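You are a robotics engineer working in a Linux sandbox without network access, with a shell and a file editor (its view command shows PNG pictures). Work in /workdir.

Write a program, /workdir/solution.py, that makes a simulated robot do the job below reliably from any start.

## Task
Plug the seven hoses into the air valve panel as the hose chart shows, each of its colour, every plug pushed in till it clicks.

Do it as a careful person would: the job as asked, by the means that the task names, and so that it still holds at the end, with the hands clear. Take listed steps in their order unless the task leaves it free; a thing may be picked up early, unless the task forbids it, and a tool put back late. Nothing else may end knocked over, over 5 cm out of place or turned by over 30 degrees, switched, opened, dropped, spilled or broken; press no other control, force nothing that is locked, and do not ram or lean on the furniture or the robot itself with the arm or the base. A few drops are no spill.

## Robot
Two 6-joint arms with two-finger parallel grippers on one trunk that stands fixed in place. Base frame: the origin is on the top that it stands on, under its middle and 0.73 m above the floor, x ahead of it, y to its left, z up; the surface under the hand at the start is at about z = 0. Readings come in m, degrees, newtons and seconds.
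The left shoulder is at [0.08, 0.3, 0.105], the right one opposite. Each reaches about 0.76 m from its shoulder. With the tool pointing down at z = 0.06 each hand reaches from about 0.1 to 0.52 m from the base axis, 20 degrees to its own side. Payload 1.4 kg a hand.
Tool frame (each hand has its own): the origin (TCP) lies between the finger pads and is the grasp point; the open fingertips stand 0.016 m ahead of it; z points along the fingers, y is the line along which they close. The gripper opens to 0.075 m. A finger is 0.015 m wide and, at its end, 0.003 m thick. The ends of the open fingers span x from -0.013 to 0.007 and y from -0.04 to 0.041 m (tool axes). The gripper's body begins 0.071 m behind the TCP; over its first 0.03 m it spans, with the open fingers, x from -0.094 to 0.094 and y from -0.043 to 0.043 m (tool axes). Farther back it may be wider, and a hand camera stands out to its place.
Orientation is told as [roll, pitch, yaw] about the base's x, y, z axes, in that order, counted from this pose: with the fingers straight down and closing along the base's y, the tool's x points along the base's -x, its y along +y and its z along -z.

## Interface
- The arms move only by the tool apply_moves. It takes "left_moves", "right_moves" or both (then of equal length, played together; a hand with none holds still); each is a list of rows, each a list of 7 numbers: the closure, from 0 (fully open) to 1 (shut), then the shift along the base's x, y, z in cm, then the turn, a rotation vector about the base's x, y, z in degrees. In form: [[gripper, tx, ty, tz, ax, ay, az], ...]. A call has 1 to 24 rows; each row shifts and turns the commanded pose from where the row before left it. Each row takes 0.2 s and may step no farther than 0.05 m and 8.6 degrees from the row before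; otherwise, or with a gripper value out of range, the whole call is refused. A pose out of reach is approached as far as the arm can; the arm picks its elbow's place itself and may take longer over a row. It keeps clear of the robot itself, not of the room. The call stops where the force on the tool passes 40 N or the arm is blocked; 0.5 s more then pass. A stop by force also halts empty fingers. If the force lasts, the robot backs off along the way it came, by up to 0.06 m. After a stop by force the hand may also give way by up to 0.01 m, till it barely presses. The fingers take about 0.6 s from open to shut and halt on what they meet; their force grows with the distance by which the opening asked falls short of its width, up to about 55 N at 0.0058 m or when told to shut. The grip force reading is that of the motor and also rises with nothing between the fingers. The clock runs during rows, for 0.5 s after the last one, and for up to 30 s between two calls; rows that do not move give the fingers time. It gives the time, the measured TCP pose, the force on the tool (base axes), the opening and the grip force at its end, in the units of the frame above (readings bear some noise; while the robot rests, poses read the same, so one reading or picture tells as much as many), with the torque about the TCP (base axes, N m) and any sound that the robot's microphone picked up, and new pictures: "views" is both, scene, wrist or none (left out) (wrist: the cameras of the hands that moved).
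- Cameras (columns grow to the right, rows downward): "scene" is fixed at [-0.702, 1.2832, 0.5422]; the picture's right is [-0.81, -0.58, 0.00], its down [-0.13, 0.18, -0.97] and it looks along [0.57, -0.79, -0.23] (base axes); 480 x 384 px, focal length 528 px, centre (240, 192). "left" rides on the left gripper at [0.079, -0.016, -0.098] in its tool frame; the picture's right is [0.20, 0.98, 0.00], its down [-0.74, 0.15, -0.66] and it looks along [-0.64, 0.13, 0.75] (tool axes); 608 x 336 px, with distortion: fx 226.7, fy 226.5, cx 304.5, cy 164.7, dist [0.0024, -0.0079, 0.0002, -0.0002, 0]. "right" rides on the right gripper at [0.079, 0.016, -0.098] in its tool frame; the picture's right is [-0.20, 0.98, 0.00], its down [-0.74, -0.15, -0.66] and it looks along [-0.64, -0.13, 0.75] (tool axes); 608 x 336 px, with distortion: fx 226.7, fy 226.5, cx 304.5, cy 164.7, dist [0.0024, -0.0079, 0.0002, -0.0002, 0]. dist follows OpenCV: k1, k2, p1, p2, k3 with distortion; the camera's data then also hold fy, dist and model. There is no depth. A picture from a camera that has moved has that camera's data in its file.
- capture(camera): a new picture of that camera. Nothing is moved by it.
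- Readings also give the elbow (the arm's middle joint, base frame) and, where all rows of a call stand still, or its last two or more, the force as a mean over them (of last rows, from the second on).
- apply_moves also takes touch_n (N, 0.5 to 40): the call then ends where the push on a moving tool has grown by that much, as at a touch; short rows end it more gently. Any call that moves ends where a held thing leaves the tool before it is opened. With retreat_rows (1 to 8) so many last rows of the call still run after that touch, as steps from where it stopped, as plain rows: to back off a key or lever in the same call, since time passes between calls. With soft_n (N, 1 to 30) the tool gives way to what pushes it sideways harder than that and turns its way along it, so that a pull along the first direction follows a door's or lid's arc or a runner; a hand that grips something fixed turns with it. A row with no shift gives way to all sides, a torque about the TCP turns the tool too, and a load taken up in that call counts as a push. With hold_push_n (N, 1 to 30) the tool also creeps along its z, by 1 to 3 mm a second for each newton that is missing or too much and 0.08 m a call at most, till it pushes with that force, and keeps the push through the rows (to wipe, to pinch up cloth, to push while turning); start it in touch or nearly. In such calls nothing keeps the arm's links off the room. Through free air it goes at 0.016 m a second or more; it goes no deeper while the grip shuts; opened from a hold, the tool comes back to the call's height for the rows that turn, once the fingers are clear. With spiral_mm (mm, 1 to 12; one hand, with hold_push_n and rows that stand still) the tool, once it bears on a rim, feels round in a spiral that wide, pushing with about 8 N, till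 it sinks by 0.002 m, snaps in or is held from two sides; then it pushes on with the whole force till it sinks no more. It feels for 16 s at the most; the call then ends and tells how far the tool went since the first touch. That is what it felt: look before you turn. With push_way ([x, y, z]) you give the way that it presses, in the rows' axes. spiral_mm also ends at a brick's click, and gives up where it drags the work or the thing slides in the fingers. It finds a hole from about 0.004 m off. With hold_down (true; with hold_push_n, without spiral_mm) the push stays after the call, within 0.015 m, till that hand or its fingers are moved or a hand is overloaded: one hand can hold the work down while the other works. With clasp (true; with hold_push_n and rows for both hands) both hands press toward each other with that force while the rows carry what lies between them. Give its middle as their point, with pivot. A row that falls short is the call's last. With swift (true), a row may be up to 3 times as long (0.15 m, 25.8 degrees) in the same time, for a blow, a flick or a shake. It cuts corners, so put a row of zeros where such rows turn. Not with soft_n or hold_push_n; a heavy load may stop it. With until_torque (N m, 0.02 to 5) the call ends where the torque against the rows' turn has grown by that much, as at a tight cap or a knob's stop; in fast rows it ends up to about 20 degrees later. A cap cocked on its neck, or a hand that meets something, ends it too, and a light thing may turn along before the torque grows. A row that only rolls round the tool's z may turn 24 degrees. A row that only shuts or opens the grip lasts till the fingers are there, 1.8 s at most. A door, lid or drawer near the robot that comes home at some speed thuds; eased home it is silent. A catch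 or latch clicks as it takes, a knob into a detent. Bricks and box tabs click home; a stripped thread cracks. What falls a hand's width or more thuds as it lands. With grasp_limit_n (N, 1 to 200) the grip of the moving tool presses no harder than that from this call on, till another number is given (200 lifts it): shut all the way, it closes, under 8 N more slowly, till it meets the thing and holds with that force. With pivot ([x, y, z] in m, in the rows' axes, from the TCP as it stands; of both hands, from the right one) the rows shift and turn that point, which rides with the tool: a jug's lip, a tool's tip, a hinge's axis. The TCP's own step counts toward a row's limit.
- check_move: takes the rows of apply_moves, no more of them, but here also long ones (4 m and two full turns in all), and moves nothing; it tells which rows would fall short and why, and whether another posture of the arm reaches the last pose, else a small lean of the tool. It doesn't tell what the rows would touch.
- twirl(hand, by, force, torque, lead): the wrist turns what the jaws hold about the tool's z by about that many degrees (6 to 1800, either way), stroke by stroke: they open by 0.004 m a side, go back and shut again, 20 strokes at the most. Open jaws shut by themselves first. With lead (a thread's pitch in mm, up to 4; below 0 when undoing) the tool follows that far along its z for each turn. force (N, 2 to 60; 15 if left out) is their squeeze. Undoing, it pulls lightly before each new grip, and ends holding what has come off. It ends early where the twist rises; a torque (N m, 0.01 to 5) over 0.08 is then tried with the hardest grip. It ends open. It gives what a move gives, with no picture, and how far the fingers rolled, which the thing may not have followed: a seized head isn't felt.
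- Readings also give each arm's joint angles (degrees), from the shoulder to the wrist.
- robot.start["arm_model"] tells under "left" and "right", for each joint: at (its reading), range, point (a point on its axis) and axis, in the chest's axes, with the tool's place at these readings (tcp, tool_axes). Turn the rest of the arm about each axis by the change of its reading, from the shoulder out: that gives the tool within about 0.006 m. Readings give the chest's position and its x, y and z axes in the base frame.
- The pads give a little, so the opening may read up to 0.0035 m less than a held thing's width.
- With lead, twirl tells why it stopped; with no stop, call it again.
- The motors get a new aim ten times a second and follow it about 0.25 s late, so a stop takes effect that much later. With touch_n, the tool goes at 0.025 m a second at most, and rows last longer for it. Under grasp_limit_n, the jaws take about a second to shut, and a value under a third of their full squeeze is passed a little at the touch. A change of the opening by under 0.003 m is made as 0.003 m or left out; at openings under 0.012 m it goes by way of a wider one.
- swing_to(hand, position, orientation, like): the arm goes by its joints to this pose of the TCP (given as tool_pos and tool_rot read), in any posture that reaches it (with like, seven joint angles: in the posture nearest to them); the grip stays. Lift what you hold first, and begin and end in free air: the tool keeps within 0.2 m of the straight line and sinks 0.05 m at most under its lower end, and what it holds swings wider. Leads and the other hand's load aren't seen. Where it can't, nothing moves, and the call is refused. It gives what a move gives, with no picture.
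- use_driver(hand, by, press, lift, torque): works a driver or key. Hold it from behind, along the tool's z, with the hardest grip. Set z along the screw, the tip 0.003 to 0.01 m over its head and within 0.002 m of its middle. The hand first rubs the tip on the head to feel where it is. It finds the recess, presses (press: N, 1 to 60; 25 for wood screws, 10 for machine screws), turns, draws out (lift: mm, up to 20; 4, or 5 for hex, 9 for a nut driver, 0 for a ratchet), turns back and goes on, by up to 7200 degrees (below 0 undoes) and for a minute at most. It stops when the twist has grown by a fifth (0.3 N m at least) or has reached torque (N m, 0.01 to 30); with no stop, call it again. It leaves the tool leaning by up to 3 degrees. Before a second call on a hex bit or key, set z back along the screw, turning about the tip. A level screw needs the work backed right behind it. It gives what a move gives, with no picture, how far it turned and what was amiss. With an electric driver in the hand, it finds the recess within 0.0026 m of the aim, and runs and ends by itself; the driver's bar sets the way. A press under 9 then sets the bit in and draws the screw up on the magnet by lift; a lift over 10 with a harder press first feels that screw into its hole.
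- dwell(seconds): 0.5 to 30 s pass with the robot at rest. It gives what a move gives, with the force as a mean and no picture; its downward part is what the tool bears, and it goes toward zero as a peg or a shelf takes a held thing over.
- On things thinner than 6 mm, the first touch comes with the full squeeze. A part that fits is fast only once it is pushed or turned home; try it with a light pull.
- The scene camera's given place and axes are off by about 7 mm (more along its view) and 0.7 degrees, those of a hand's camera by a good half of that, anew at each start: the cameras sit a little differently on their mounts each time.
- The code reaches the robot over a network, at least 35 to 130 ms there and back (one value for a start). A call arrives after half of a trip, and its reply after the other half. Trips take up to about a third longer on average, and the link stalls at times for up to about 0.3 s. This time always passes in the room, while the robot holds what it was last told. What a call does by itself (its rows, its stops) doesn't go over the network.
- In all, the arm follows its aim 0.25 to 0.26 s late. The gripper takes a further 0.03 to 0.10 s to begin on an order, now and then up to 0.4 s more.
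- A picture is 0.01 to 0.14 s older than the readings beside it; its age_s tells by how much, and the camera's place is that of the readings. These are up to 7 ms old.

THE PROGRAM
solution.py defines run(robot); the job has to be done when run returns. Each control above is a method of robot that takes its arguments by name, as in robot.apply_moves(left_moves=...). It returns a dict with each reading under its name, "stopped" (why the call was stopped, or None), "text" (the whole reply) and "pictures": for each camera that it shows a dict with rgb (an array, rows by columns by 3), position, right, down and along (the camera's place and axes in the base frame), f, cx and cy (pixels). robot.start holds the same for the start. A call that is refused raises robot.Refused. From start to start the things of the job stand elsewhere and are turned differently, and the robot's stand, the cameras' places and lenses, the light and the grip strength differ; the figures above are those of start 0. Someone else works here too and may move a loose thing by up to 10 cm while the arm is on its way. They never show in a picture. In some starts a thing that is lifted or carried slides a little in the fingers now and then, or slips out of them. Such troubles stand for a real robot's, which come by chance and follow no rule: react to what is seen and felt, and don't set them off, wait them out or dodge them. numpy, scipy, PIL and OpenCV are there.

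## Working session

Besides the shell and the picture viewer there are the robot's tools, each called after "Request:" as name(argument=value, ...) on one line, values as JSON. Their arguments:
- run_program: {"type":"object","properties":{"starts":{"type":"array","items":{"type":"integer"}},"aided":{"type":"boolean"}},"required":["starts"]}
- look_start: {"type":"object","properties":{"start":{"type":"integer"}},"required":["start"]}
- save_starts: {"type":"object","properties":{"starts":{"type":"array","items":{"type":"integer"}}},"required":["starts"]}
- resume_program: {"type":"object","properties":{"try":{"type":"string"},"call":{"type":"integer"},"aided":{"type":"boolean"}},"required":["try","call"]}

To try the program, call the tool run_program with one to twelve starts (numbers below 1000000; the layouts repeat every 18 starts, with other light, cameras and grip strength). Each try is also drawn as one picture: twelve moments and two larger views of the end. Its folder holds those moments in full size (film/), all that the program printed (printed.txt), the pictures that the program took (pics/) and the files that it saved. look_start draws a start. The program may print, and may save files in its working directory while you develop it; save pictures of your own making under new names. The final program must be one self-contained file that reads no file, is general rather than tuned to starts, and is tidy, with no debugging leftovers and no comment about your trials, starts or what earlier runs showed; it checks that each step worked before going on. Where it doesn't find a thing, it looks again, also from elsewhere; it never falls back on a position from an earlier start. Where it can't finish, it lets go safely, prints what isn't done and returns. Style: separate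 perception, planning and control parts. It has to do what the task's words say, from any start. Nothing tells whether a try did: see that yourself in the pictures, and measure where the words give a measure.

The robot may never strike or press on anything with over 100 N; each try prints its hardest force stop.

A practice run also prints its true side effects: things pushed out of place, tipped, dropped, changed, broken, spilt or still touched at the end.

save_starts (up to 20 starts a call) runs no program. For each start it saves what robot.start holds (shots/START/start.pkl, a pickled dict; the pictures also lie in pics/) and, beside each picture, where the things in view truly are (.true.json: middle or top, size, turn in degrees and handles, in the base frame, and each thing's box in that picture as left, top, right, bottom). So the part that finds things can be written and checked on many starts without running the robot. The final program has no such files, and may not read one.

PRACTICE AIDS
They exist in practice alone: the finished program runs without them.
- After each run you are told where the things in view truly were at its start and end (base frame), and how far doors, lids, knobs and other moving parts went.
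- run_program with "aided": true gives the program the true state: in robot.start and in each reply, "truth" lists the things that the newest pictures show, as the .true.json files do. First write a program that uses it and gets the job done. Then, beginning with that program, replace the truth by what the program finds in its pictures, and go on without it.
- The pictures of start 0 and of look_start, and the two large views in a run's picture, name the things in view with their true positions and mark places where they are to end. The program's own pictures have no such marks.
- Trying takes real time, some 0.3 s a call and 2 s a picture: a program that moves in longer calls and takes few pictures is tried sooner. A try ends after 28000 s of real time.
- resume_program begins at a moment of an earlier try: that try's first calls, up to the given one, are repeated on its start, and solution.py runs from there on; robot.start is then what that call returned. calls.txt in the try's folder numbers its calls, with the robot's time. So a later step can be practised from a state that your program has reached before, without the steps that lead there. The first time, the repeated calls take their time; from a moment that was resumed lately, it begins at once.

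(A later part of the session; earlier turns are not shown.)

Request:
run_program(starts=[126,127,128,129,130,131,132,133,135,136,138,140], aided=false)

```text
start 126: the program ran to its end; ended at 3629 s after 2031 calls; force stops 2, the hardest at 40 N; side effects: none; picture: runs/045_start126/film.png
truly, at the start (base frame, m): blue air hose middle [0.094, 0.084, 0.003]; blue air hose middle [0.15, -0.311, 0.003]; blue hose plug middle [0.151, -0.229, 0.006], turned 147.0 degrees; blue hose plug middle [0.195, -0.242, 0.006], turned 134.0 degrees; blue air hose middle [0.329, -0.396, 0.003]; blue hose plug middle [0.317, -0.315, 0.006], turned 156.0 degrees; blue hose plug middle [0.362, -0.321, 0.006], turned 143.0 degrees; yellow air hose middle [0.369, 0.246, 0.003]; yellow hose plug middle [0.355, 0.14, 0.006], turned 131.0 degrees; yellow air hose middle [0.431, -0.45, 0.003]; yellow hose plug middle [0.429, -0.344, 0.006], turned 141.0 degrees; yellow hose plug middle [0.473, -0.352, 0.006], turned 143.0 degrees; red air hose middle [0.417, 0.275, 0.017]; red hose plug middle [0.391, 0.189, 0.008], turned -17.0 degrees; red hose plug middle [0.447, 0.19, 0.007], turned 15.0 degrees; red air hose middle [0.489, 0.297, 0.003]
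truly, at the end (base frame, m): blue air hose middle [0.238, -0.089, 0.017]; blue hose plug middle [0.242, -0.085, 0.019], turned 79.0 degrees; blue hose plug middle [0.23, -0.101, 0.008], turned -53.0 degrees; blue hose plug middle [0.283, -0.122, 0.049], turned -105.0 degrees; blue air hose middle [0.303, -0.013, 0.079]; blue hose plug middle [0.33, 0.055, 0.051], turned 6.0 degrees; blue hose plug middle [0.284, -0.038, 0.051], turned 17.0 degrees; yellow air hose middle [0.38, -0.038, 0.076]; yellow hose plug middle [0.375, 0.055, 0.049], turned -110.0 degrees; yellow hose plug middle [0.375, -0.215, 0.049], turned -88.0 degrees; red air hose middle [0.43, -0.11, 0.053]; red hose plug middle [0.46, -0.085, 0.049], turned 66.0 degrees; red air hose middle [0.396, 0.007, 0.074]; red hose plug middle [0.46, 0.045, 0.049], turned -10.0 degrees
Hose 12-14: the plug could not be turned; trying again.
Hose 12-14: the red plug has moved; trying again.
Hose 12-14: no red plug can be reached; trying again.
Hose 11-13: the plug did not turn between the fingers; trying again.
Hose 2-9: the plug does not sit well in the fingers; trying again.
Hose 2-9: the blue plug is no longer where it was; trying again.
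Hose 2-9: the blue plug has moved; trying again.
Hose 2-9: the plug could not be brought upright; trying again.
Hose 2-9: the fingers did not close on the plug's body; trying again.
Hose 2-9: the fingers did not get down to the plug; trying again.
Hose 2-9: the blue plug is no longer where it was; trying again.
Hose 2-9: the blue plug is no longer where it was; trying again.
Hose 2-9: the blue plug is no longer where it was; trying again.
Hose 2-9: no blue plug can be reached; trying again.
Hose 2-9: the right arm was held up; trying again.
Hose 2-9: the fingers did not close on the plug's body; trying again.
Hose 1-4: the plug could not be brought upright; trying again.
Hose 1-4: the plug could not be turned; trying again.
Hose 1-4: the right arm was held up; trying again.
Hose 2-9: the fingers did not close on the plug's body; trying again.
Hose 2-9: the plug did not go into socket 9; trying again.
The plug in socket 2 has come out.
Hose 2-9: the fingers did not close on the plug's body; trying again.
Hose 2-9: the blue plug is no longer where it was; trying again.
Hose 2-9: no blue plug can be reached; trying again.
Hose 2-9: no blue plug can be reached; trying again.
Hose 2-9: no blue plug can be reached; trying again.
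Hose 2-9: no blue plug can be reached; trying again.
Hose 2-9: no blue plug can be reached; trying again.
Hose 2-9: no blue plug can be reached; trying again.
Hose 2-9: no blue plug can be reached; trying again.
Hose 2-9: no blue plug can be reached; trying again.
Hose 2-9: no blue plug can be reached; trying again.
Hose 2-9: no blue plug can be reached; trying again.
Hose 2-9: no blue plug can be reached; trying again.
Stopped: the work has taken too long.
Not done: the blue hose from socket 2 to 9.

start 127: the program ran to its end; ended at 1112 s after 696 calls; force stops 1, the hardest at 40 N; side effects: none; picture: runs/045_start127/film.png
truly, at the start (base frame, m): blue air hose middle [0.2, 0.331, 0.003]; blue hose plug middle [0.238, 0.259, 0.006], turned 172.0 degrees; blue air hose middle [0.278, -0.266, 0.003]; blue air hose middle [0.375, -0.291, 0.003]; blue hose plug middle [0.356, -0.21, 0.006], turned 147.0 degrees; yellow air hose middle [0.317, 0.383, 0.003]; yellow hose plug middle [0.322, 0.277, 0.006], turned 163.0 degrees; yellow hose plug middle [0.365, 0.288, 0.006], turned 171.0 degrees; yellow air hose middle [0.421, -0.355, 0.003]; yellow hose plug middle [0.44, -0.25, 0.006], turned 141.0 degrees; yellow hose plug middle [0.482, -0.268, 0.006], turned 116.0 degrees; red air hose middle [0.44, 0.347, 0.003]; red hose plug middle [0.413, 0.26, 0.006], turned 152.0 degrees; red hose plug middle [0.458, 0.258, 0.006], turned 156.0 degrees; red air hose middle [0.544, 0.353, 0.003]; red hose plug middle [0.547, 0.261, 0.006], turned 171.0 degrees
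truly, at the end (base frame, m): blue air hose middle [0.275, -0.058, 0.091]; blue hose plug middle [0.33, -0.115, 0.049], turned -112.0 degrees; blue hose plug middle [0.283, -0.022, 0.049], turned -88.0 degrees; blue air hose middle [0.319, 0.039, 0.103]; blue hose plug middle [0.345, 0.02, 0.049], turned -96.0 degrees; blue hose plug middle [0.283, 0.02, 0.049], turned -98.0 degrees; blue air hose middle [0.308, 0.102, 0.118]; blue hose plug middle [0.33, 0.155, 0.049], turned -77.0 degrees; blue hose plug middle [0.283, 0.062, 0.049], turned -78.0 degrees; yellow air hose middle [0.343, 0.047, 0.067]; yellow hose plug middle [0.375, 0.155, 0.05], turned 30.0 degrees; yellow hose plug middle [0.363, -0.046, 0.049], turned 12.0 degrees; yellow air hose middle [0.343, -0.022, 0.077]; yellow hose plug middle [0.375, -0.115, 0.049], turned -123.0 degrees; yellow hose plug middle [0.363, 0.086, 0.049], turned 155.0 degrees; red air hose middle [0.436, 0.03, 0.06]
Hose 2-9: the fingers did not close on the plug's body; trying again.
All seven hoses are plugged in.

start 128: the program ran to its end; ended at 1152 s after 690 calls; force stops 1, the hardest at 40 N; side effects: none; picture: runs/045_start128/film.png
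truly, at the start (base frame, m): blue air hose middle [0.168, 0.238, 0.003]; blue hose plug middle [0.15, 0.158, 0.006], turned 160.0 degrees; blue hose plug middle [0.195, 0.161, 0.006], turned 164.0 degrees; blue air hose middle [0.33, -0.332, 0.003]; blue hose plug middle [0.354, -0.254, 0.006], turned 150.0 degrees; yellow air hose middle [0.277, 0.346, 0.003]; yellow hose plug middle [0.281, 0.24, 0.006], turned 162.0 degrees; yellow hose plug middle [0.324, 0.251, 0.006], turned 170.0 degrees; yellow air hose middle [0.393, -0.353, 0.003]; yellow hose plug middle [0.399, -0.247, 0.006], turned 136.0 degrees; yellow hose plug middle [0.442, -0.259, 0.006], turned 138.0 degrees; red air hose middle [0.456, 0.354, 0.003]; red hose plug middle [0.422, 0.269, 0.006], turned 147.0 degrees; red hose plug middle [0.466, 0.263, 0.006], turned 151.0 degrees; red air hose middle [0.566, 0.288, 0.003]; red hose plug middle [0.537, 0.201, 0.006], turned 151.0 degrees
truly, at the end (base frame, m): blue air hose middle [0.321, 0.094, 0.116]; blue hose plug middle [0.33, 0.155, 0.049], turned 123.0 degrees; blue hose plug middle [0.283, 0.062, 0.049], turned -105.0 degrees; blue air hose middle [0.299, 0.01, 0.095]; blue hose plug middle [0.345, 0.02, 0.049], turned -136.0 degrees; blue hose plug middle [0.283, 0.02, 0.049], turned -97.0 degrees; blue air hose middle [0.283, -0.064, 0.064]; blue hose plug middle [0.283, -0.022, 0.049], turned -127.0 degrees; yellow air hose middle [0.351, 0.046, 0.072]; yellow hose plug middle [0.375, 0.155, 0.05], turned 29.0 degrees; yellow hose plug middle [0.363, -0.046, 0.049], turned 16.0 degrees; yellow air hose middle [0.38, -0.004, 0.09]; yellow hose plug middle [0.363, 0.086, 0.049], turned 165.0 degrees; red air hose middle [0.422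, 0.008, 0.129]; red hose plug middle [0.46, 0.015, 0.049], turned -61.0 degrees; red hose plug middle [0.389, -0.002, 0.049], turned -64.0 degrees
Hose 7-8: a pose is out of reach; trying again.
All seven hoses are plugged in.

start 129: the program ran to its end; ended at 2014 s after 1273 calls; force stops 1, the hardest at 40 N; side effects: none; picture: runs/045_start129/film.png
truly, at the start (base frame, m): blue air hose middle [0.223, 0.256, 0.003]; blue hose plug middle [0.156, 0.208, 0.006], turned 119.0 degrees; blue hose plug middle [0.191, 0.18, 0.006], turned 122.0 degrees; blue hose plug middle [0.173, -0.108, 0.006], turned 160.0 degrees; blue hose plug middle [0.218, -0.111, 0.006], turned 148.0 degrees; blue air hose middle [0.339, -0.278, 0.006]; blue hose plug middle [0.32, -0.198, 0.007], turned 9.0 degrees; blue hose plug middle [0.364, -0.203, 0.006], turned -2.0 degrees; yellow air hose middle [0.343, 0.348, 0.003]; yellow hose plug middle [0.318, 0.245, 0.006], turned 147.0 degrees; yellow hose plug middle [0.363, 0.243, 0.006], turned 154.0 degrees; yellow air hose middle [0.397, -0.366, 0.003]; yellow hose plug middle [0.357, -0.267, 0.006], turned 92.0 degrees; yellow hose plug middle [0.402, -0.26, 0.006], turned 163.0 degrees; red air hose middle [0.421, 0.367, 0.003]; red hose plug middle [0.417, 0.276, 0.006], turned 167.0 degrees
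truly, at the end (base frame, m): blue air hose middle [0.273, 0.111, 0.07]; blue hose plug middle [0.283, 0.062, 0.049], turned 118.0 degrees; blue hose plug middle [0.283, 0.02, 0.049], turned -98.0 degrees; blue air hose middle [0.318, -0.083, 0.073]; blue hose plug middle [0.33, -0.114, 0.049], turned -79.0 degrees; blue hose plug middle [0.283, -0.022, 0.049], turned -71.0 degrees; yellow air hose middle [0.34, 0.042, 0.066]; yellow hose plug middle [0.363, -0.046, 0.049], turned 26.0 degrees; yellow air hose middle [0.335, -0.004, 0.071]; yellow hose plug middle [0.375, -0.115, 0.049], turned -145.0 degrees; red air hose middle [0.414, 0.011, 0.071]; red hose plug middle [0.46, 0.015, 0.049], turned 13.0 degrees; red hose plug middle [0.389, -0.002, 0.049], turned -14.0 degrees
Hose 12-14: the plug did not go into socket 13; trying again.
Hose 12-14: the plug did not turn between the fingers; trying again.
Hose 12-14: the plug has slipped out; trying again.
Hose 1-4: the blue plug is no longer where it was; trying again.
Hose 1-4: the fingers did not close on the plug's body; trying again.
Hose 1-4: the fingers did not get down to the plug; trying again.
Hose 1-4: the plug does not sit well in the fingers; trying again.
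Hose 3-6: the blue plug is no longer where it was; trying again.
Hose 3-6: the fingers did not close on the plug's body; trying again.
All seven hoses are plugged in.

start 130: the program ran to its end; ended at 1197 s after 694 calls; force stops 3, the hardest at 40 N; side effects: none; picture: runs/045_start130/film.png
truly, at the start (base frame, m): blue air hose middle [0.165, 0.205, 0.003]; blue hose plug middle [0.2, 0.13, 0.006], turned 170.0 degrees; blue air hose middle [0.191, -0.3, 0.003]; blue hose plug middle [0.213, -0.221, 0.006], turned 133.0 degrees; blue hose plug middle [0.251, -0.244, 0.006], turned 120.0 degrees; blue air hose middle [0.346, -0.305, 0.003]; blue hose plug middle [0.353, -0.223, 0.006], turned 162.0 degrees; yellow air hose middle [0.301, 0.352, 0.003]; yellow hose plug middle [0.278, 0.248, 0.006], turned 148.0 degrees; yellow hose plug middle [0.323, 0.248, 0.006], turned 156.0 degrees; yellow air hose middle [0.497, -0.342, 0.003]; yellow hose plug middle [0.44, -0.252, 0.006], turned 172.0 degrees; yellow hose plug middle [0.482, -0.236, 0.006], turned 174.0 degrees; red air hose middle [0.383, 0.333, 0.003]; red hose plug middle [0.409, 0.245, 0.006], turned -174.0 degrees; red hose plug middle [0.448, 0.268, 0.006], turned -171.0 degrees
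truly, at the end (base frame, m): blue air hose middle [0.318, -0.008, 0.075]; blue hose plug middle [0.345, 0.02, 0.049], turned 121.0 degrees; blue hose plug middle [0.283, 0.02, 0.049], turned -86.0 degrees; blue air hose middle [0.315, -0.056, 0.122]; blue hose plug middle [0.33, -0.115, 0.049], turned 108.0 degrees; blue hose plug middle [0.283, -0.022, 0.05], turned -53.0 degrees; blue air hose middle [0.323, 0.103, 0.111]; blue hose plug middle [0.33, 0.155, 0.049], turned -129.0 degrees; blue hose plug middle [0.283, 0.062, 0.049], turned -71.0 degrees; yellow air hose middle [0.399, 0.052, 0.106]; yellow hose plug middle [0.363, -0.046, 0.049], turned 122.0 degrees; yellow hose plug middle [0.375, 0.155, 0.049], turned -146.0 degrees; yellow air hose middle [0.333, -0.01, 0.073]; yellow hose plug middle [0.375, -0.115, 0.049], turned -142.0 degrees; yellow hose plug middle [0.363, 0.086, 0.053], turned 150.0 degrees; red air hose middle [0.415, 0.03, 0.086]
Hose 2-9: the left arm was held up; trying again.
Hose 2-9: a pose is out of reach; trying again.
Hose 2-9: the fingers did not get down to the plug; trying again.
All seven hoses are plugged in.

start 131: the program ran to its end; ended at 1247 s after 775 calls; force stops 0; side effects: none; picture: runs/045_start131/film.png
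truly, at the start (base frame, m): blue air hose middle [0.165, -0.081, 0.003]; blue hose plug middle [0.115, -0.017, 0.006], turned -174.0 degrees; blue hose plug middle [0.156, 0.001, 0.006], turned 174.0 degrees; blue air hose middle [0.319, -0.227, 0.003]; blue hose plug middle [0.359, -0.156, 0.006], turned 138.0 degrees; yellow air hose middle [0.328, 0.486, 0.016]; yellow hose plug middle [0.31, 0.384, 0.006], turned 173.0 degrees; yellow hose plug middle [0.335, 0.382, 0.007], turned -173.0 degrees; yellow air hose middle [0.479, -0.224, 0.003]; yellow hose plug middle [0.452, -0.121, 0.006], turned 154.0 degrees; yellow hose plug middle [0.497, -0.119, 0.006], turned 156.0 degrees; red air hose middle [0.398, 0.458, 0.003]; red hose plug middle [0.41, 0.367, 0.006], turned -176.0 degrees; red hose plug middle [0.452, 0.384, 0.006], turned 179.0 degrees; red air hose middle [0.549, 0.452, 0.003]; red hose plug middle [0.509, 0.37, 0.006], turned 143.0 degrees
truly, at the end (base frame, m): blue air hose middle [0.287, 0.214, 0.103]; blue hose plug middle [0.283, 0.162, 0.049], turned 14.0 degrees; blue hose plug middle [0.33, 0.255, 0.049], turned -162.0 degrees; blue air hose middle [0.336, 0.103, 0.086]; blue hose plug middle [0.345, 0.12, 0.049], turned -93.0 degrees; blue hose plug middle [0.283, 0.12, 0.05], turned -83.0 degrees; blue air hose middle [0.331, 0.031, 0.112]; blue hose plug middle [0.283, 0.078, 0.049], turned -100.0 degrees; yellow air hose middle [0.4, 0.149, 0.097]; yellow hose plug middle [0.375, 0.255, 0.049], turned 133.0 degrees; yellow air hose middle [0.394, 0.107, 0.102]; yellow hose plug middle [0.375, -0.015, 0.049], turned 153.0 degrees; yellow hose plug middle [0.363, 0.186, 0.049], turned 66.0 degrees; red air hose middle [0.454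, 0.178, 0.105]; red hose plug middle [0.389, 0.142, 0.049], turned -117.0 degrees; red hose plug middle [0.46, 0.245, 0.049], turned -163.0 degrees
Hose 2-9: the left arm was held up; trying again.
All seven hoses are plugged in.

start 132: the program ran to its end; ended at 1601 s after 1016 calls; force stops 1, the hardest at 40 N; side effects: none; picture: runs/045_start132/film.png
truly, at the start (base frame, m): blue air hose middle [0.173, 0.296, 0.003]; blue hose plug middle [0.235, 0.242, 0.006], turned -167.0 degrees; blue air hose middle [0.238, -0.292, 0.003]; blue hose plug middle [0.197, -0.222, 0.006], turned 178.0 degrees; blue hose plug middle [0.24, -0.21, 0.006], turned 166.0 degrees; blue air hose middle [0.375, -0.334, 0.003]; blue hose plug middle [0.326, -0.268, 0.006], turned -176.0 degrees; blue hose plug middle [0.368, -0.252, 0.006], turned 172.0 degrees; yellow air hose middle [0.335, 0.346, 0.003]; yellow hose plug middle [0.293, 0.248, 0.006], turned 137.0 degrees; yellow hose plug middle [0.337, 0.239, 0.006], turned 145.0 degrees; yellow air hose middle [0.49, -0.35, 0.003]; yellow hose plug middle [0.467, -0.246, 0.006], turned 152.0 degrees; yellow hose plug middle [0.512, -0.246, 0.006], turned 154.0 degrees; red air hose middle [0.484, 0.367, 0.003]; red hose plug middle [0.417, 0.303, 0.006], turned 123.0 degrees
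truly, at the end (base frame, m): blue air hose middle [0.312, 0.111, 0.121]; blue hose plug middle [0.33, 0.154, 0.049], turned -106.0 degrees; blue air hose middle [0.313, -0.044, 0.075]; blue hose plug middle [0.33, -0.115, 0.049], turned 17.0 degrees; blue hose plug middle [0.283, -0.022, 0.049], turned -157.0 degrees; yellow air hose middle [0.339, 0.06, 0.075]; yellow hose plug middle [0.363, -0.046, 0.049], turned -70.0 degrees; yellow hose plug middle [0.375, 0.155, 0.049], turned -151.0 degrees; yellow air hose middle [0.339, -0.02, 0.07]; yellow hose plug middle [0.375, -0.115, 0.049], turned -130.0 degrees; yellow hose plug middle [0.363, 0.086, 0.049], turned 157.0 degrees; red air hose middle [0.431, 0.041, 0.059]; red hose plug middle [0.46, 0.015, 0.049], turned 156.0 degrees; red air hose middle [0.393, 0.103, 0.074]; red hose plug middle [0.46, 0.145, 0.049], turned -22.0 degrees; red hose plug middle [0.389, 0.042, 0.049], turned -94.0 degrees
Hose 12-14: the fingers did not close on the plug's body; trying again.
Hose 12-14: the left arm was held up; trying again.
Hose 1-4: the fingers did not close on the plug's body; trying again.
Hose 3-6: the right arm was held up; trying again.
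The plug in socket 6 has come out.
Hose 3-6: no blue plug can be reached; trying again.
All seven hoses are plugged in.

start 133: the program ran to its end; ended at 1108 s after 669 calls; force stops 0; side effects: none; picture: runs/045_start133/film.png
truly, at the start (base frame, m): blue air hose middle [0.187, 0.264, 0.003]; blue hose plug middle [0.165, 0.185, 0.006], turned 158.0 degrees; blue hose plug middle [0.21, 0.185, 0.006], turned 161.0 degrees; blue air hose middle [0.174, -0.272, 0.003]; blue hose plug middle [0.174, -0.19, 0.006], turned 147.0 degrees; blue hose plug middle [0.218, -0.203, 0.006], turned 135.0 degrees; blue air hose middle [0.351, -0.287, 0.003]; blue hose plug middle [0.323, -0.21, 0.006], turned 168.0 degrees; blue hose plug middle [0.368, -0.207, 0.006], turned 156.0 degrees; yellow air hose middle [0.344, 0.36, 0.003]; yellow hose plug middle [0.332, 0.254, 0.006], turned 154.0 degrees; yellow hose plug middle [0.376, 0.258, 0.006], turned 162.0 degrees; yellow air hose middle [0.468, -0.302, 0.003]; yellow hose plug middle [0.443, -0.199, 0.006], turned 153.0 degrees; yellow hose plug middle [0.488, -0.197, 0.006], turned 155.0 degrees; red air hose middle [0.418, 0.374, 0.003]
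truly, at the end (base frame, m): blue air hose middle [0.324, 0.104, 0.117]; blue hose plug middle [0.33, 0.155, 0.049], turned -153.0 degrees; blue hose plug middle [0.283, 0.062, 0.05], turned -106.0 degrees; blue air hose middle [0.315, -0.053, 0.12]; blue air hose middle [0.316, -0.004, 0.096]; yellow air hose middle [0.34, 0.044, 0.071]; yellow hose plug middle [0.375, 0.155, 0.05], turned 28.0 degrees; yellow air hose middle [0.333, -0.006, 0.07]; yellow hose plug middle [0.375, -0.115, 0.049], turned -147.0 degrees; yellow hose plug middle [0.363, 0.086, 0.049], turned 148.0 degrees; red air hose middle [0.407, 0.016, 0.1]; red hose plug middle [0.46, 0.015, 0.049], turned -7.0 degrees; red hose plug middle [0.389, -0.002, 0.049], turned -62.0 degrees; red air hose middle [0.398, 0.103, 0.074]; red hose plug middle [0.46, 0.145, 0.049], turned -13.0 degrees; red hose plug middle [0.389, 0.042, 0.049], turned -78.0 degrees
All seven hoses are plugged in.

start 135: the program ran to its end; ended at 1463 s after 883 calls; force stops 1, the hardest at 40 N; side effects: none; picture: runs/045_start135/film.png
truly, at the start (base frame, m): blue air hose middle [0.218, 0.225, 0.003]; blue hose plug middle [0.155, 0.172, 0.006], turned 123.0 degrees; blue hose plug middle [0.192, 0.147, 0.006], turned 127.0 degrees; blue air hose middle [0.142, -0.275, 0.003]; blue hose plug middle [0.156, -0.194, 0.006], turned 137.0 degrees; blue hose plug middle [0.197, -0.214, 0.006], turned 125.0 degrees; blue air hose middle [0.342, -0.36, 0.003]; blue hose plug middle [0.319, -0.282, 0.006], turned 163.0 degrees; blue hose plug middle [0.364, -0.282, 0.006], turned 151.0 degrees; yellow air hose middle [0.352, 0.317, 0.003]; yellow hose plug middle [0.327, 0.214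, 0.006], turned 147.0 degrees; yellow hose plug middle [0.372, 0.213, 0.006], turned 155.0 degrees; yellow air hose middle [0.417, -0.377, 0.003]; yellow hose plug middle [0.401, -0.272, 0.006], turned 149.0 degrees; yellow hose plug middle [0.446, -0.274, 0.006], turned 151.0 degrees; red air hose middle [0.447, 0.281, 0.003]
truly, at the end (base frame, m): blue air hose middle [0.324, -0.014, 0.101]; blue hose plug middle [0.283, -0.03, 0.049], turned -77.0 degrees; blue air hose middle [0.308, -0.14, 0.094]; blue hose plug middle [0.283, -0.072, 0.049], turned -12.0 degrees; blue hose plug middle [0.33, -0.165, 0.049], turned -20.0 degrees; blue air hose middle [0.315, 0.051, 0.118]; blue hose plug middle [0.33, 0.105, 0.049], turned -152.0 degrees; blue hose plug middle [0.283, 0.012, 0.049], turned -70.0 degrees; yellow air hose middle [0.337, -0.007, 0.07]; yellow hose plug middle [0.375, 0.105, 0.049], turned 29.0 degrees; yellow hose plug middle [0.363, -0.096, 0.049], turned 40.0 degrees; yellow air hose middle [0.332, -0.062, 0.076]; yellow hose plug middle [0.375, -0.165, 0.049], turned -143.0 degrees; yellow hose plug middle [0.363, 0.036, 0.049], turned -148.0 degrees; red air hose middle [0.387, -0.027, 0.065]; red hose plug middle [0.46, -0.035, 0.049], turned -14.0 degrees
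Hose 2-9: the plug could not be turned; trying again.
Hose 3-6: the blue plug has moved; trying again.
Hose 3-6: the fingers did not close on the plug's body; trying again.
Hose 3-6: the fingers did not get down to the plug; trying again.
All seven hoses are plugged in.

start 136: the program ran to its end; ended at 1433 s after 859 calls; force stops 0; side effects: none; picture: runs/045_start136/film.png
truly, at the start (base frame, m): blue air hose middle [0.121, -0.056, 0.003]; blue hose plug middle [0.14, -0.136, 0.006], turned -174.0 degrees; blue hose plug middle [0.18, -0.114, 0.006], turned -170.0 degrees; blue air hose middle [0.241, -0.576, 0.003]; blue hose plug middle [0.18, -0.521, 0.006], turned 160.0 degrees; blue hose plug middle [0.218, -0.497, 0.006], turned 163.0 degrees; blue air hose middle [0.271, -0.606, 0.005]; blue hose plug middle [0.266, -0.524, 0.007], turned 172.0 degrees; blue hose plug middle [0.309, -0.534, 0.007], turned 167.0 degrees; yellow air hose middle [0.32, 0.073, 0.003]; yellow air hose middle [0.375, -0.612, 0.003]; yellow hose plug middle [0.344, -0.51, 0.006], turned 157.0 degrees; yellow hose plug middle [0.389, -0.506, 0.006], turned 159.0 degrees; red air hose middle [0.441, 0.079, 0.003]; red hose plug middle [0.439, -0.013, 0.006], turned 143.0 degrees; red air hose middle [0.633, 0.013, 0.003]
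truly, at the end (base frame, m): blue air hose middle [0.319, -0.263, 0.115]; blue hose plug middle [0.345, -0.28, 0.049], turned -151.0 degrees; blue hose plug middle [0.283, -0.28, 0.049], turned -95.0 degrees; blue air hose middle [0.339, -0.196, 0.085]; blue hose plug middle [0.33, -0.145, 0.049], turned -84.0 degrees; blue air hose middle [0.289, -0.344, 0.08]; blue hose plug middle [0.283, -0.322, 0.049], turned 96.0 degrees; blue hose plug middle [0.33, -0.414, 0.049], turned -38.0 degrees; yellow air hose middle [0.373, -0.243, 0.087]; yellow hose plug middle [0.363, -0.346, 0.049], turned 132.0 degrees; yellow hose plug middle [0.375, -0.145, 0.049], turned -130.0 degrees; yellow air hose middle [0.393, -0.299, 0.092]; yellow hose plug middle [0.363, -0.214, 0.049], turned -52.0 degrees; yellow hose plug middle [0.375, -0.415, 0.049], turned -6.0 degrees; red air hose middle [0.435, -0.335, 0.099]; red hose plug middle [0.389, -0.302, 0.049], turned -53.0 degrees
Hose 12-14: the plug could not be brought upright; trying again.
Hose 11-13: the plug could not be turned; trying again.
Hose 11-13: the fingers did not close on the plug's body; trying again.
Hose 2-9: the other plug of the hose in socket 2 was not found; trying again.
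Hose 3-6: the fingers did not close on the plug's body; trying again.
Hose 3-6: the fingers did not close on the plug's body; trying again.
All seven hoses are plugged in.

start 138: the program ran to its end; ended at 1395 s after 843 calls; force stops 0; side effects: none; picture: runs/045_start138/film.png
truly, at the start (base frame, m): blue air hose middle [0.231, 0.359, 0.003]; blue hose plug middle [0.223, 0.278, 0.006], turned 168.0 degrees; blue hose plug middle [0.267, 0.286, 0.006], turned 171.0 degrees; blue air hose middle [0.212, -0.247, 0.003]; blue hose plug middle [0.152, -0.191, 0.006], turned -166.0 degrees; blue hose plug middle [0.191, -0.168, 0.006], turned -178.0 degrees; blue air hose middle [0.313, -0.297, 0.003]; yellow air hose middle [0.368, 0.355, 0.003]; yellow hose plug middle [0.332, 0.254, 0.006], turned 141.0 degrees; yellow hose plug middle [0.377, 0.248, 0.006], turned 149.0 degrees; yellow air hose middle [0.439, -0.332, 0.003]; yellow hose plug middle [0.442, -0.225, 0.006], turned 138.0 degrees; yellow hose plug middle [0.486, -0.236, 0.006], turned 140.0 degrees; red air hose middle [0.436, 0.328, 0.003]; red hose plug middle [0.415, 0.239, 0.006], turned 156.0 degrees; red hose plug middle [0.46, 0.24, 0.006], turned 159.0 degrees
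truly, at the end (base frame, m): blue air hose middle [0.316, 0.039, 0.102]; blue hose plug middle [0.345, 0.02, 0.049], turned -24.0 degrees; blue hose plug middle [0.283, 0.02, 0.049], turned -116.0 degrees; blue air hose middle [0.291, 0.106, 0.115]; blue hose plug middle [0.33, 0.155, 0.049], turned -62.0 degrees; blue hose plug middle [0.283, 0.062, 0.049], turned -113.0 degrees; blue air hose middle [0.278, -0.074, 0.077]; blue hose plug middle [0.283, -0.022, 0.049], turned 16.0 degrees; blue hose plug middle [0.33, -0.115, 0.049], turned -116.0 degrees; yellow air hose middle [0.365, 0.028, 0.068]; yellow hose plug middle [0.375, 0.155, 0.049], turned 33.0 degrees; yellow hose plug middle [0.363, -0.046, 0.049], turned 35.0 degrees; yellow air hose middle [0.373, -0.003, 0.097]; yellow hose plug middle [0.375, -0.115, 0.049], turned -130.0 degrees; yellow hose plug middle [0.363, 0.086, 0.049], turned -60.0 degrees; red air hose middle [0.444, -0.022, 0.065]
Hose 1-4: the right arm was held up; trying again.
Hose 1-4: the blue plug is no longer where it was; trying again.
Hose 1-4: the right arm was held up; trying again.
Hose 3-6: the blue plug is no longer where it was; trying again.
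Hose 3-6: the plug does not sit well in the fingers; trying again.
All seven hoses are plugged in.

start 140: the program ran to its end; ended at 1567 s after 940 calls; force stops 3, the hardest at 40 N; side effects: none; picture: runs/045_start140/film.png
truly, at the start (base frame, m): blue air hose middle [0.211, 0.203, 0.003]; blue hose plug middle [0.174, 0.13, 0.006], turned 146.0 degrees; blue hose plug middle [0.218, 0.121, 0.006], turned 149.0 degrees; blue air hose middle [0.328, -0.324, 0.003]; blue hose plug middle [0.361, -0.249, 0.006], turned 143.0 degrees; yellow air hose middle [0.316, 0.353, 0.003]; yellow hose plug middle [0.334, 0.248, 0.006], turned 170.0 degrees; yellow hose plug middle [0.375, 0.264, 0.006], turned 178.0 degrees; yellow air hose middle [0.453, -0.324, 0.003]; yellow hose plug middle [0.466, -0.218, 0.006], turned 132.0 degrees; yellow hose plug middle [0.509, -0.233, 0.006], turned 134.0 degrees; red air hose middle [0.45, 0.328, 0.003]; red hose plug middle [0.423, 0.24, 0.006], turned 152.0 degrees; red hose plug middle [0.468, 0.238, 0.006], turned 156.0 degrees; red air hose middle [0.528, 0.376, 0.003]; red hose plug middle [0.521, 0.285, 0.006], turned 165.0 degrees
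truly, at the end (base frame, m): blue air hose middle [0.325, 0.051, 0.095]; blue hose plug middle [0.345, 0.02, 0.049], turned -169.0 degrees; blue hose plug middle [0.283, 0.02, 0.049], turned -103.0 degrees; blue air hose middle [0.312, 0.102, 0.114]; blue hose plug middle [0.33, 0.155, 0.049], turned -103.0 degrees; blue hose plug middle [0.283, 0.062, 0.051], turned -69.0 degrees; blue air hose middle [0.314, -0.057, 0.069]; blue hose plug middle [0.283, -0.022, 0.049], turned 107.0 degrees; blue hose plug middle [0.33, -0.115, 0.049], turned -131.0 degrees; yellow air hose middle [0.344, 0.044, 0.069]; yellow hose plug middle [0.375, 0.155, 0.049], turned 30.0 degrees; yellow hose plug middle [0.363, -0.046, 0.049], turned 32.0 degrees; yellow air hose middle [0.349, -0.009, 0.075]; yellow hose plug middle [0.376, -0.115, 0.049], turned -146.0 degrees; yellow hose plug middle [0.363, 0.086, 0.049], turned 1.0 degrees; red air hose middle [0.436, 0.003, 0.101]
Hose 7-8: a pose is out of reach; trying again.
Hose 3-6: the plug could not be turned; trying again.
Hose 3-6: the fingers did not close on the plug's body; trying again.
Hose 3-6: the plug does not sit well in the fingers; trying again.
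Hose 3-6: no blue plug can be reached; trying again.
Hose 3-6: the fingers did not get down to the plug; trying again.
All seven hoses are plugged in.
```

```bash
cd /workdir; ls runs/045_start130 runs/045_start130/film; ls runs/045_start130/pics | tail -8; cat runs/045_start130/printed.txt; grep -n -i "click" runs/045_start130/calls.txt | head -40; head -5 runs/045_start130/calls.txt
```

```text
runs/045_start130:
calls.txt
film
film.png
pics
printed.txt
solution.py

runs/045_start130/film:
00_0s.png
01_52s.png
02_97s.png
03_153s.png
04_218s.png
05_305s.png
06_380s.png
07_529s.png
08_729s.png
09_902s.png
10_1054s.png
11_1197s.png
729_right.json
729_right.png
732_right.json
732_right.png
743_right.json
743_right.png
746_right.json
746_right.png
Hose 2-9: the left arm was held up; trying again.
Hose 2-9: a pose is out of reach; trying again.
Hose 2-9: the fingers did not get down to the plug; trying again.
All seven hoses are plugged in.
1 2.2 s apply_moves
2 2.3 s capture
3 6.2 s apply_moves
4 8.2 s apply_moves
5 8.3 s capture
```

View /workdir/runs/045_start130/film.png

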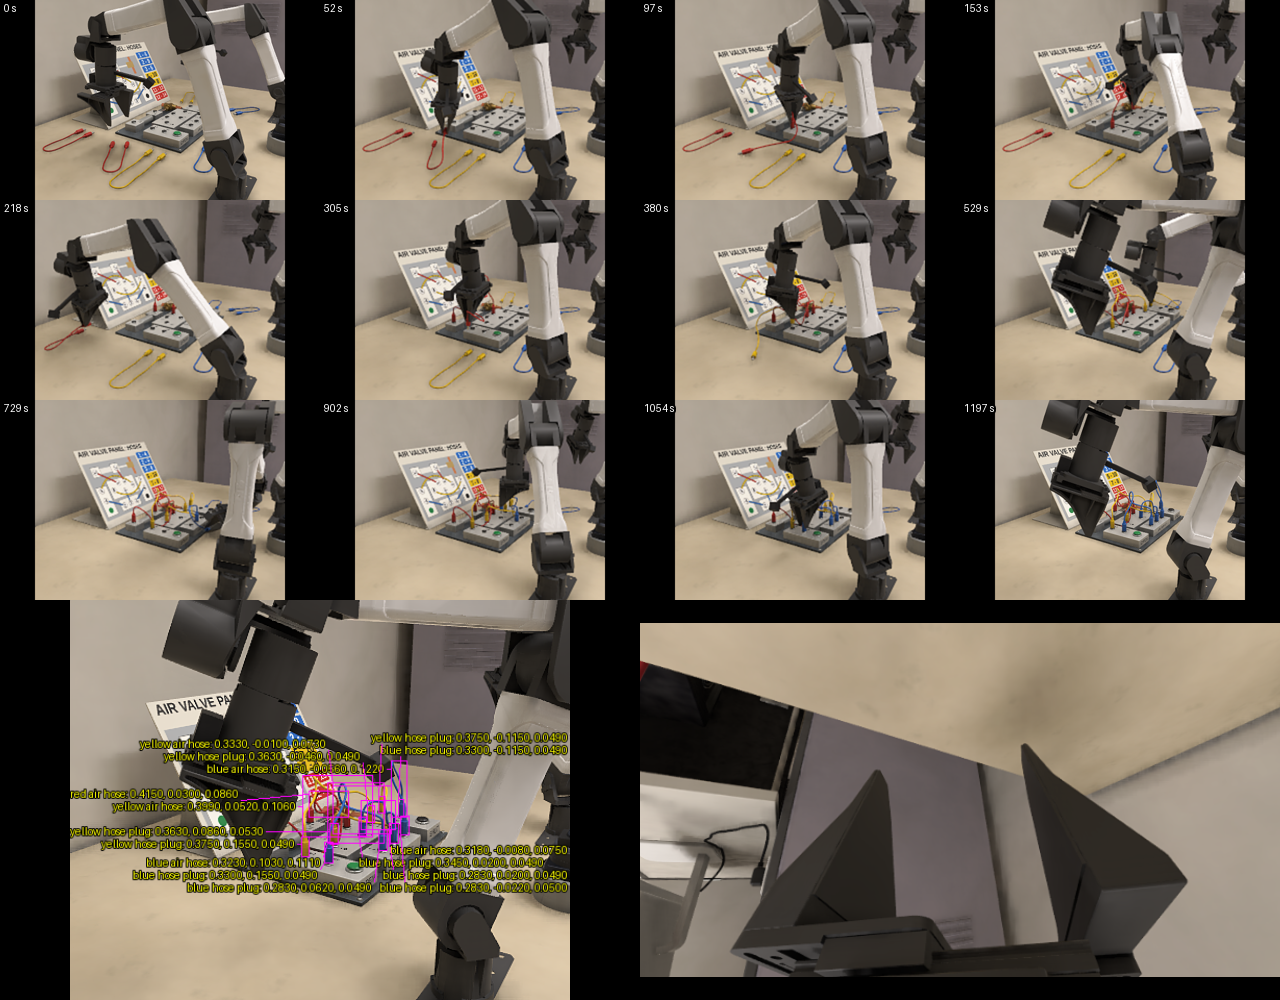

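```bash
cd /workdir; cat src/i_job.py
```

```text
# ======================================================================================
# The job
# ======================================================================================

class Job:
    # How often a hose may fail in one round, and the seconds after which no more is tried.
    TRIES, ROUNDS, PATIENCE = 12, 4, 3600

    def __init__(self, robot):
        start = robot.start
        kinematics = {side: Kinematics(side, start["arm_model"][side], start["chest position"]) for side in SIDES}
        mounts = {side: read_pose(start, side).inverse() @ View(start["pictures"][side]).pose for side in SIDES}
        self.robot, self.calibration = robot, Calibration(kinematics, mounts)
        self.world = World(self.calibration)
        self.hands = {side: Hand(Arm(robot, side, self.calibration), self.world) for side in SIDES}
        self.active, self.lost_at, self.layouts, self.pops_explained = None, None, [], 0

    # ---------------------------------------------------------------- moving about

    def rest_pose(self, side):
        """A pose for this hand that leaves the panel to the other one and keeps off the hoses."""
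        kinematics, soft = self.calibration.kinematics[side], SoftThings(self.world.soft_things())
        poses = [Pose(np.r_[kinematics.base[:2], 0.19] + 0.22 * heading(swing), leaning(swing, 0.4))
                 for swing in kinematics.sign * np.array([0.8, 1.1, 1.4])]
        return min(poses, key=lambda pose: soft.cost(side, pose, FULL_OPENING, 0.06))

    def use(self, side, things):
        """The hand of that side, after the other one has made room."""
        if self.active not in (None, side):
            self.hands[self.active].travel(self.rest_pose(self.active), things)
        self.active = side
        return self.hands[side]

    def look_from_best(self, choose, things, least):
        """The view from the pose that choose(viewpoints, joints, soft things) likes best, or None."""
        soft, options = SoftThings(things), []
        for side, hand in self.hands.items():
            worth, tool = choose(hand.viewpoints, hand.arm.q, soft)
            options.append((worth * (1.0 if side == self.active else 0.6), side, tool))
        worth, side, tool = max(options, key=lambda option: option[0])
        if worth <= least:
            return None
        hand = self.use(side, things)
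        hand.travel(tool, things, FULL_OPENING)
        return hand.look()

    # ---------------------------------------------------------------- finding things

    def take_in(self, view):
        """Notes the chart in a view and drops the plugs that have gone; returns it without the panel."""
        world = self.world
        view = view.behind(self.calibration.panel, panel_boxes(tuple(world.seated)))
        for dot in find_chart_dots(view, self.calibration.panel):
            world.dot = dot if world.dot is None else (world.dot + dot) / 2
        for plug in list(world.plugs):
            around = plug.pose.p + grid((-0.01, 0, 0.01), (-0.01, 0, 0.01), [0.0])
            if (shows_well(view.of(plug.colour), around).all()
                    and fullness(view, plug.colour, around, 0.004).max() < 0.3):
                world.forget(plug)
        return view

    def on_table(self, points):
        """Which points lie where a plug can lie on the table and be reached."""
        reach = np.linalg.norm(points[:, None, :2] - POSTS[1:, :2], axis=2).min(1)
        return (points[:, 0] > 0.0) & (reach < 0.68) & (self.world.gaps(points) > 0.003)

    def note_lying(self, view):
        for colour in COLOURS:
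            for plug in find_lying_plugs(view, colour, self.on_table):
                if plug.score > 0.85:
                    self.world.note(plug)

    def find_panel(self):
        """Looks over the table with both hands until the panel's edges are matched; returns the views."""
        shots = []
        for swings in ((-0.6,), (-1.1, 0.0), (0.5,)):
            for side, hand in self.hands.items():
                arm = hand.arm
                for swing in np.multiply(swings, arm.kinematics.sign):
                    tool = Pose(np.r_[arm.kinematics.base[:2], 0.14] + 0.3 * heading(swing), leaning(swing, 0.0))
                    hand.run(joint_line(arm.q, arm.kinematics.inverse(tool)))
                    view = arm.picture()
                    shots.append((*search_panel(view.at(self.calibration.camera(side, arm.q))), side, arm.q, view))
                hand.run(joint_line(arm.q, arm.kinematics.inverse(self.rest_pose(side))))
            shots.sort(key=lambda shot: -shot[0])
            self.calibration.place_panel(shots[0][1])
            views, matched = [], 0
            for _, _, side, q, view in shots:
                self.calibration.arm_moved(side, q)
                matched = max(matched, self.calibration.see_panel(side, q, view, ()))
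                views.append(view.at(self.calibration.camera(side, q)))
            if shots[0][0] > 150 and matched > 130:
                return views
        raise Trouble("the valve panel was not found")

    def survey(self, enough, views=(), middle=None):
        """Looks over the table round the panel, or round a point, until enough() or all is seen."""
        places = grid(np.arange(0.06, 0.7, 0.03), np.arange(-0.81, 0.82, 0.03), [BODY_FLAT])
        if middle is None:
            distance = box_distance(self.calibration.panel.local(places), np.r_[PLATE, -1, 1][None])[:, 0]
            weights = np.exp(-(distance / 0.16) ** 2)
        else:
            weights = np.exp(-(np.linalg.norm(places - middle, axis=1) / 0.13) ** 2)
        keep = self.on_table(places) & (weights > 0.02)
        places, weights, views = places[keep], weights[keep], list(views)
        for _ in range(16):
            for view in views:
                self.note_lying(view)
                weights[np.all([shows_well(view, places + shift) for shift in 0.015 * np.r_[np.eye(3), -np.eye(3)]],
                               axis=0)] *= 0.1
            if enough():
                return
            view = self.look_from_best(lambda poses, q, soft: poses.to_cover(places, weights, q, soft),
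                                       self.world.soft_things(), 0.2)
            if view is None:
                return
            views = [self.take_in(view)]

    def find_chart(self):
        """Looks behind the panel for the chart's dot, which tells how much room the hands have there."""
        places, views = self.calibration.panel.apply(grid([0.22], np.arange(0.04, 0.3, 0.04), [DOT_HEIGHT])), []
        while self.world.dot is None and len(views) < 3:
            view = self.look_from_best(lambda poses, q, soft: poses.to_inspect(places, views, q, soft, 0.3),
                                       self.world.soft_things(), 0.0)
            if view is None:
                return
            views.append(view)
            self.note_lying(self.take_in(view))

    def scan(self, search, most):
        """Gives the search up to so many views, until it is sure of its plug."""
        world = self.world
        things = world.soft_things() + ([] if search.anchor is None else world.hanging_hose(search.anchor))
        while not search.sure and len(search.views) < most:
            places = search.places[world.gaps(search.places) > 0.002]
            view = self.look_from_best(lambda poses, q, soft: poses.to_inspect(places, search.views, q, soft),
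                                       things, 0.0)
            if view is None:
                break
            search.add(self.take_in(view))
        return search

    def free_plug(self, colour, anchor):
        """The other plug of the hose that sits in this socket."""
        world = self.world
        reach = HOSE_LENGTHS[colour] - 0.06
        plug = self.scan(PlugSearch(world, colour, world.mouth(anchor), reach, self.lost_at, anchor), 9).plug
        if plug is None:
            raise Stuck(f"the other plug of the hose in socket {anchor} was not found")
        if world.curls.get(anchor) is None:
            world.curls[anchor] = round(np.angle(complex(*(plug.pose.p - world.mouth(anchor))[:2]), deg=True))
        return plug

    def loose_plugs(self, colour):
        """The plugs to begin a hose with: those of one that has been lost or put down, or else all of the colour."""
        world, place, known = self.world, self.lost_at, self.world.loose(colour)
        self.lost_at = None
        if place is not None and len(known) < 2 * world.unbegun(colour):
            search = self.scan(PlugSearch(world, colour, place, 0.18, place, None), 5)
            for view in search.views:
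                self.note_lying(view)
            if search.plug is not None:
                world.note(search.plug)
                return [plug for plug in (search.plug, world.partner(search.plug)) if plug is not None]
            self.survey(lambda: len(world.loose(colour)) > len(known), middle=place)
        if not world.loose(colour):
            self.survey(lambda: world.loose(colour))
        if not world.loose(colour):
            self.lost_at = self.calibration.panel.p
            raise Trouble(f"no loose {colour} plug was found")
        return world.loose(colour)

    @property
    def pops(self):
        """How often a plug has been heard to come out unasked."""
        return sum(hand.arm.pops for hand in self.hands.values())

    def inspect(self):
        """Looks at all seated plugs; those that are missing count as unplugged again."""
        world, unseen, views, pops = self.world, list(self.world.seated), [], self.pops
        while unseen and len(views) < 8:
            places = np.array([world.seat(socket).p for socket in unseen]) + BODY_HALF * UP
            view = self.look_from_best(lambda poses, q, soft: poses.to_inspect(places, views, q, soft, 0.3),
                                       world.soft_things(), 0.0)
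            if view is None:
                break
            views.append(view)
            for socket in list(unseen):
                shares = [plug_share(view, world.seated[socket].colour, world.seat(socket)) for view in views]
                votes = sum((share > 0.7) - (share < 0.35) for share in shares if share is not None)
                if votes < -1:
                    print(f"The plug in socket {socket} has come out.")
                    del world.seated[socket]
                if votes < -1 or votes > 0:
                    unseen.remove(socket)
        self.pops_explained = pops

    # ---------------------------------------------------------------- plugging

    def planner(self, hose, failures):
        return Planner(self.world, hose, failures, () if self.world.ends(hose) else self.layouts)

    def pick(self, hose, source, failures):
        """Takes a plug of the hose, the one in the source socket or else a free one; returns the hand."""
        world = self.world
        anchor = next((n for n in world.ends(hose) if n != source), None)
        if source is not None:
            curl = world.curls.get(source)
            plugs = [Plug(hose.colour, world.seat(source), curl=None if curl is None else heading(math.radians(curl)))]
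        else:
            plugs = self.loose_plugs(hose.colour) if anchor is None else [self.free_plug(hose.colour, anchor)]
        world.seated.pop(source, None)
        try:
            _, grasp = self.planner(hose, failures).grasp(plugs, self.active, source is not None)
            self.lost_at = (plugs[0] if grasp is None else grasp.plug).pose.p
            if grasp is None:
                raise Stuck(f"no {hose.colour} plug can be reached")
            things = world.soft_things() + ([] if anchor is None else world.hanging_hose(anchor, grasp.plug))
            hand, partner = self.use(grasp.side, things), world.partner(grasp.plug)
            try:
                hand.take(grasp, things) if source is None else hand.unplug(grasp, source, things)
            finally:
                world.forget(grasp.plug, partner)
        except Trouble:
            if source is not None:
                world.seated[source], self.pops_explained = hose, None
            raise
        hand.leash = None if anchor is None else (anchor, grasp.trail.outlet)
        return hand

    def plug_in(self, hose, source, failures):
        """Brings one plug of the hose into a socket; if that fails, it is put down."""
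        world, hand = self.world, self.pick(hose, source, failures)
        planner = self.planner(hose, failures)
        try:
            insertion = self.bring_home(hand, planner)
        except Trouble as trouble:
            hand.put_down(None if isinstance(trouble, HeldUp) else
                          planner.lay_down(hand.side, hand.held, hand.grasp.trail.outlet, hand.arm.tool),
                          world.soft_things())
            self.lost_at = hand.arm.tool.p
            raise
        world.seated[insertion.socket], world.curls[insertion.socket], self.lost_at = hose, insertion.curl, None
        if insertion.landing is not None:
            self.lost_at = 0.75 * insertion.landing + 0.25 * world.mouth(insertion.socket)
            self.layouts.append((insertion.socket, insertion.landing))

    def bring_home(self, hand, planner):
        """Stands the held plug upright, if need be, and inserts it; returns the insertion."""
        things, swivels, missed = self.world.soft_things(), 0, []
        for _ in range(6):
            cost, insertion = planner.insertion(hand.side, hand.held, hand.grasp.trail, hand.arm.q)
            swivel_cost, swivel = planner.swivel(hand.side, hand.held, hand.grasp.trail, hand.arm.q, missed)
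            if swivel_cost < cost and swivels + len(missed) < 3:
                swivels += 1
                if not hand.stand_up(swivel, things):
                    missed.append(swivel)
            elif insertion is None:
                break
            elif hand.insert(insertion, things):
                return insertion
        raise Trouble("the plug could not be brought upright")

    def is_done(self, hose):
        return sorted(self.world.ends(hose)) == sorted(hose.sockets)

    def connect(self, hose):
        """Plugs one hose in at both ends, trying anew after any trouble."""
        world, failures, setbacks, self.layouts = self.world, 0, 0, []
        if any(world.seated.get(socket, hose) != hose for socket in hose.sockets):
            return
        while failures < self.TRIES and not self.is_done(hose):
            if max(hand.arm.time for hand in self.hands.values()) > self.PATIENCE:
                raise Trouble("the work has taken too long")
            ends = world.ends(hose)
            source = next((n for n in ends if (n not in hose.sockets if len(ends) == 2 else setbacks > 2)), None)
            if ends and self.lost_at is None:
                self.lost_at = world.mouth(ends[0])
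            try:
                if self.pops != self.pops_explained:
                    self.inspect()
                else:
                    self.plug_in(hose, source, failures)
                    setbacks = 0
            except Trouble as trouble:
                failures += 1
                setbacks = (setbacks + (3 if isinstance(trouble, Stuck) else 1)) * bool(world.ends(hose))
                print(f"Hose {hose.sockets[0]}-{hose.sockets[1]}: {trouble}; trying again.")
                self.let_go()
        self.lost_at = None

    def let_go(self):
        """Opens and lifts a hand that has been left down among the things."""
        if self.active is not None and self.hands[self.active].arm.tool.p[2] < 0.1:
            with contextlib.suppress(Trouble):
                self.hands[self.active].release()

    def prepare(self):
        for side, hand in self.hands.items():
            self.calibration.see_fingers(side, View(self.robot.start["pictures"][side]), hand.arm.width)
        views = [self.take_in(view) for view in self.find_panel()]
        for side, hand in self.hands.items():
            lens = View(self.robot.start["pictures"][side]).at(self.calibration.mount(side))
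            hand.viewpoints = Viewpoints(self.world, side, lens.cut_off(gripper_horizon(lens, side, FULL_OPENING)))
        with contextlib.suppress(Trouble):
            self.survey(lambda: all(len(self.world.loose(colour)) >= 2 * self.world.unbegun(colour)
                                    for colour in COLOURS), views)
        with contextlib.suppress(Trouble):
            self.find_chart()

    def clear_hands(self):
        self.let_go()
        for side, hand in self.hands.items():
            for _ in range(2):
                with contextlib.suppress(Trouble):
                    hand.travel(self.rest_pose(side), self.world.soft_things())
                    break

    def run(self):
        self.prepare()
        for _ in range(self.ROUNDS):
            given_up = []
            while left := [hose for hose in CHART if not self.is_done(hose) and hose not in given_up]:
                self.connect(left[0])
                if not self.is_done(left[0]):
                    given_up.append(left[0])
            with contextlib.suppress(Trouble):
                self.inspect()
            self.clear_hands()
            if all(map(self.is_done, CHART)) and self.pops == self.pops_explained:
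                return

    def report(self):
        for hose in CHART:
            if not self.is_done(hose):
                print(f"Not done: the {hose.colour} hose from socket {hose.sockets[0]} to {hose.sockets[1]}.")
        if all(map(self.is_done, CHART)):
            print("All seven hoses are plugged in.")


def run(robot):
    job = Job(robot)
    try:
        job.run()
    except Trouble as trouble:
        print(f"Stopped: {trouble}.")
        job.clear_hands()
    job.report()
```

```bash
cd /workdir; grep -n -i "click\|pop\b\|pops\|sound" src/g_arm.py src/h_hand.py src/e_world.py src/a_model.py
```

```text
src/g_arm.py:46:        self.clicks = self.pops = 0
src/g_arm.py:56:        self.clicks += "snap" in reply["text"] or "click" in reply["text"]
src/g_arm.py:57:        self.pops += "pop" in reply["text"]
src/h_hand.py:151:        pops, q = self.arm.pops, self.joints(self.arm.tool.shifted(0.003 * UP))
src/h_hand.py:156:                self.arm.pops = pops
src/h_hand.py:339:        """Pushes a plug whose stem has entered till it clicks, then eases off; returns whether it is home.
src/h_hand.py:341:        One that clicks late and stands too high has a hose under it, and is drawn out again.
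src/h_hand.py:343:        entry, clicks = Pose(np.r_[self.tip[:2], COLLAR_TOP], (self.arm.tool @ self.held).R), self.arm.clicks
src/h_hand.py:345:        at_once = self.arm.clicks > clicks
src/h_hand.py:348:            if self.arm.clicks == clicks:
src/h_hand.py:353:        return self.arm.clicks > clicks and (at_once or self.tip[2] < COLLAR_TOP - 0.0117 or not self.draw_out())
src/h_hand.py:356:        """Pushes the plug into the socket till it clicks; returns False if it has to be planned anew."""
```

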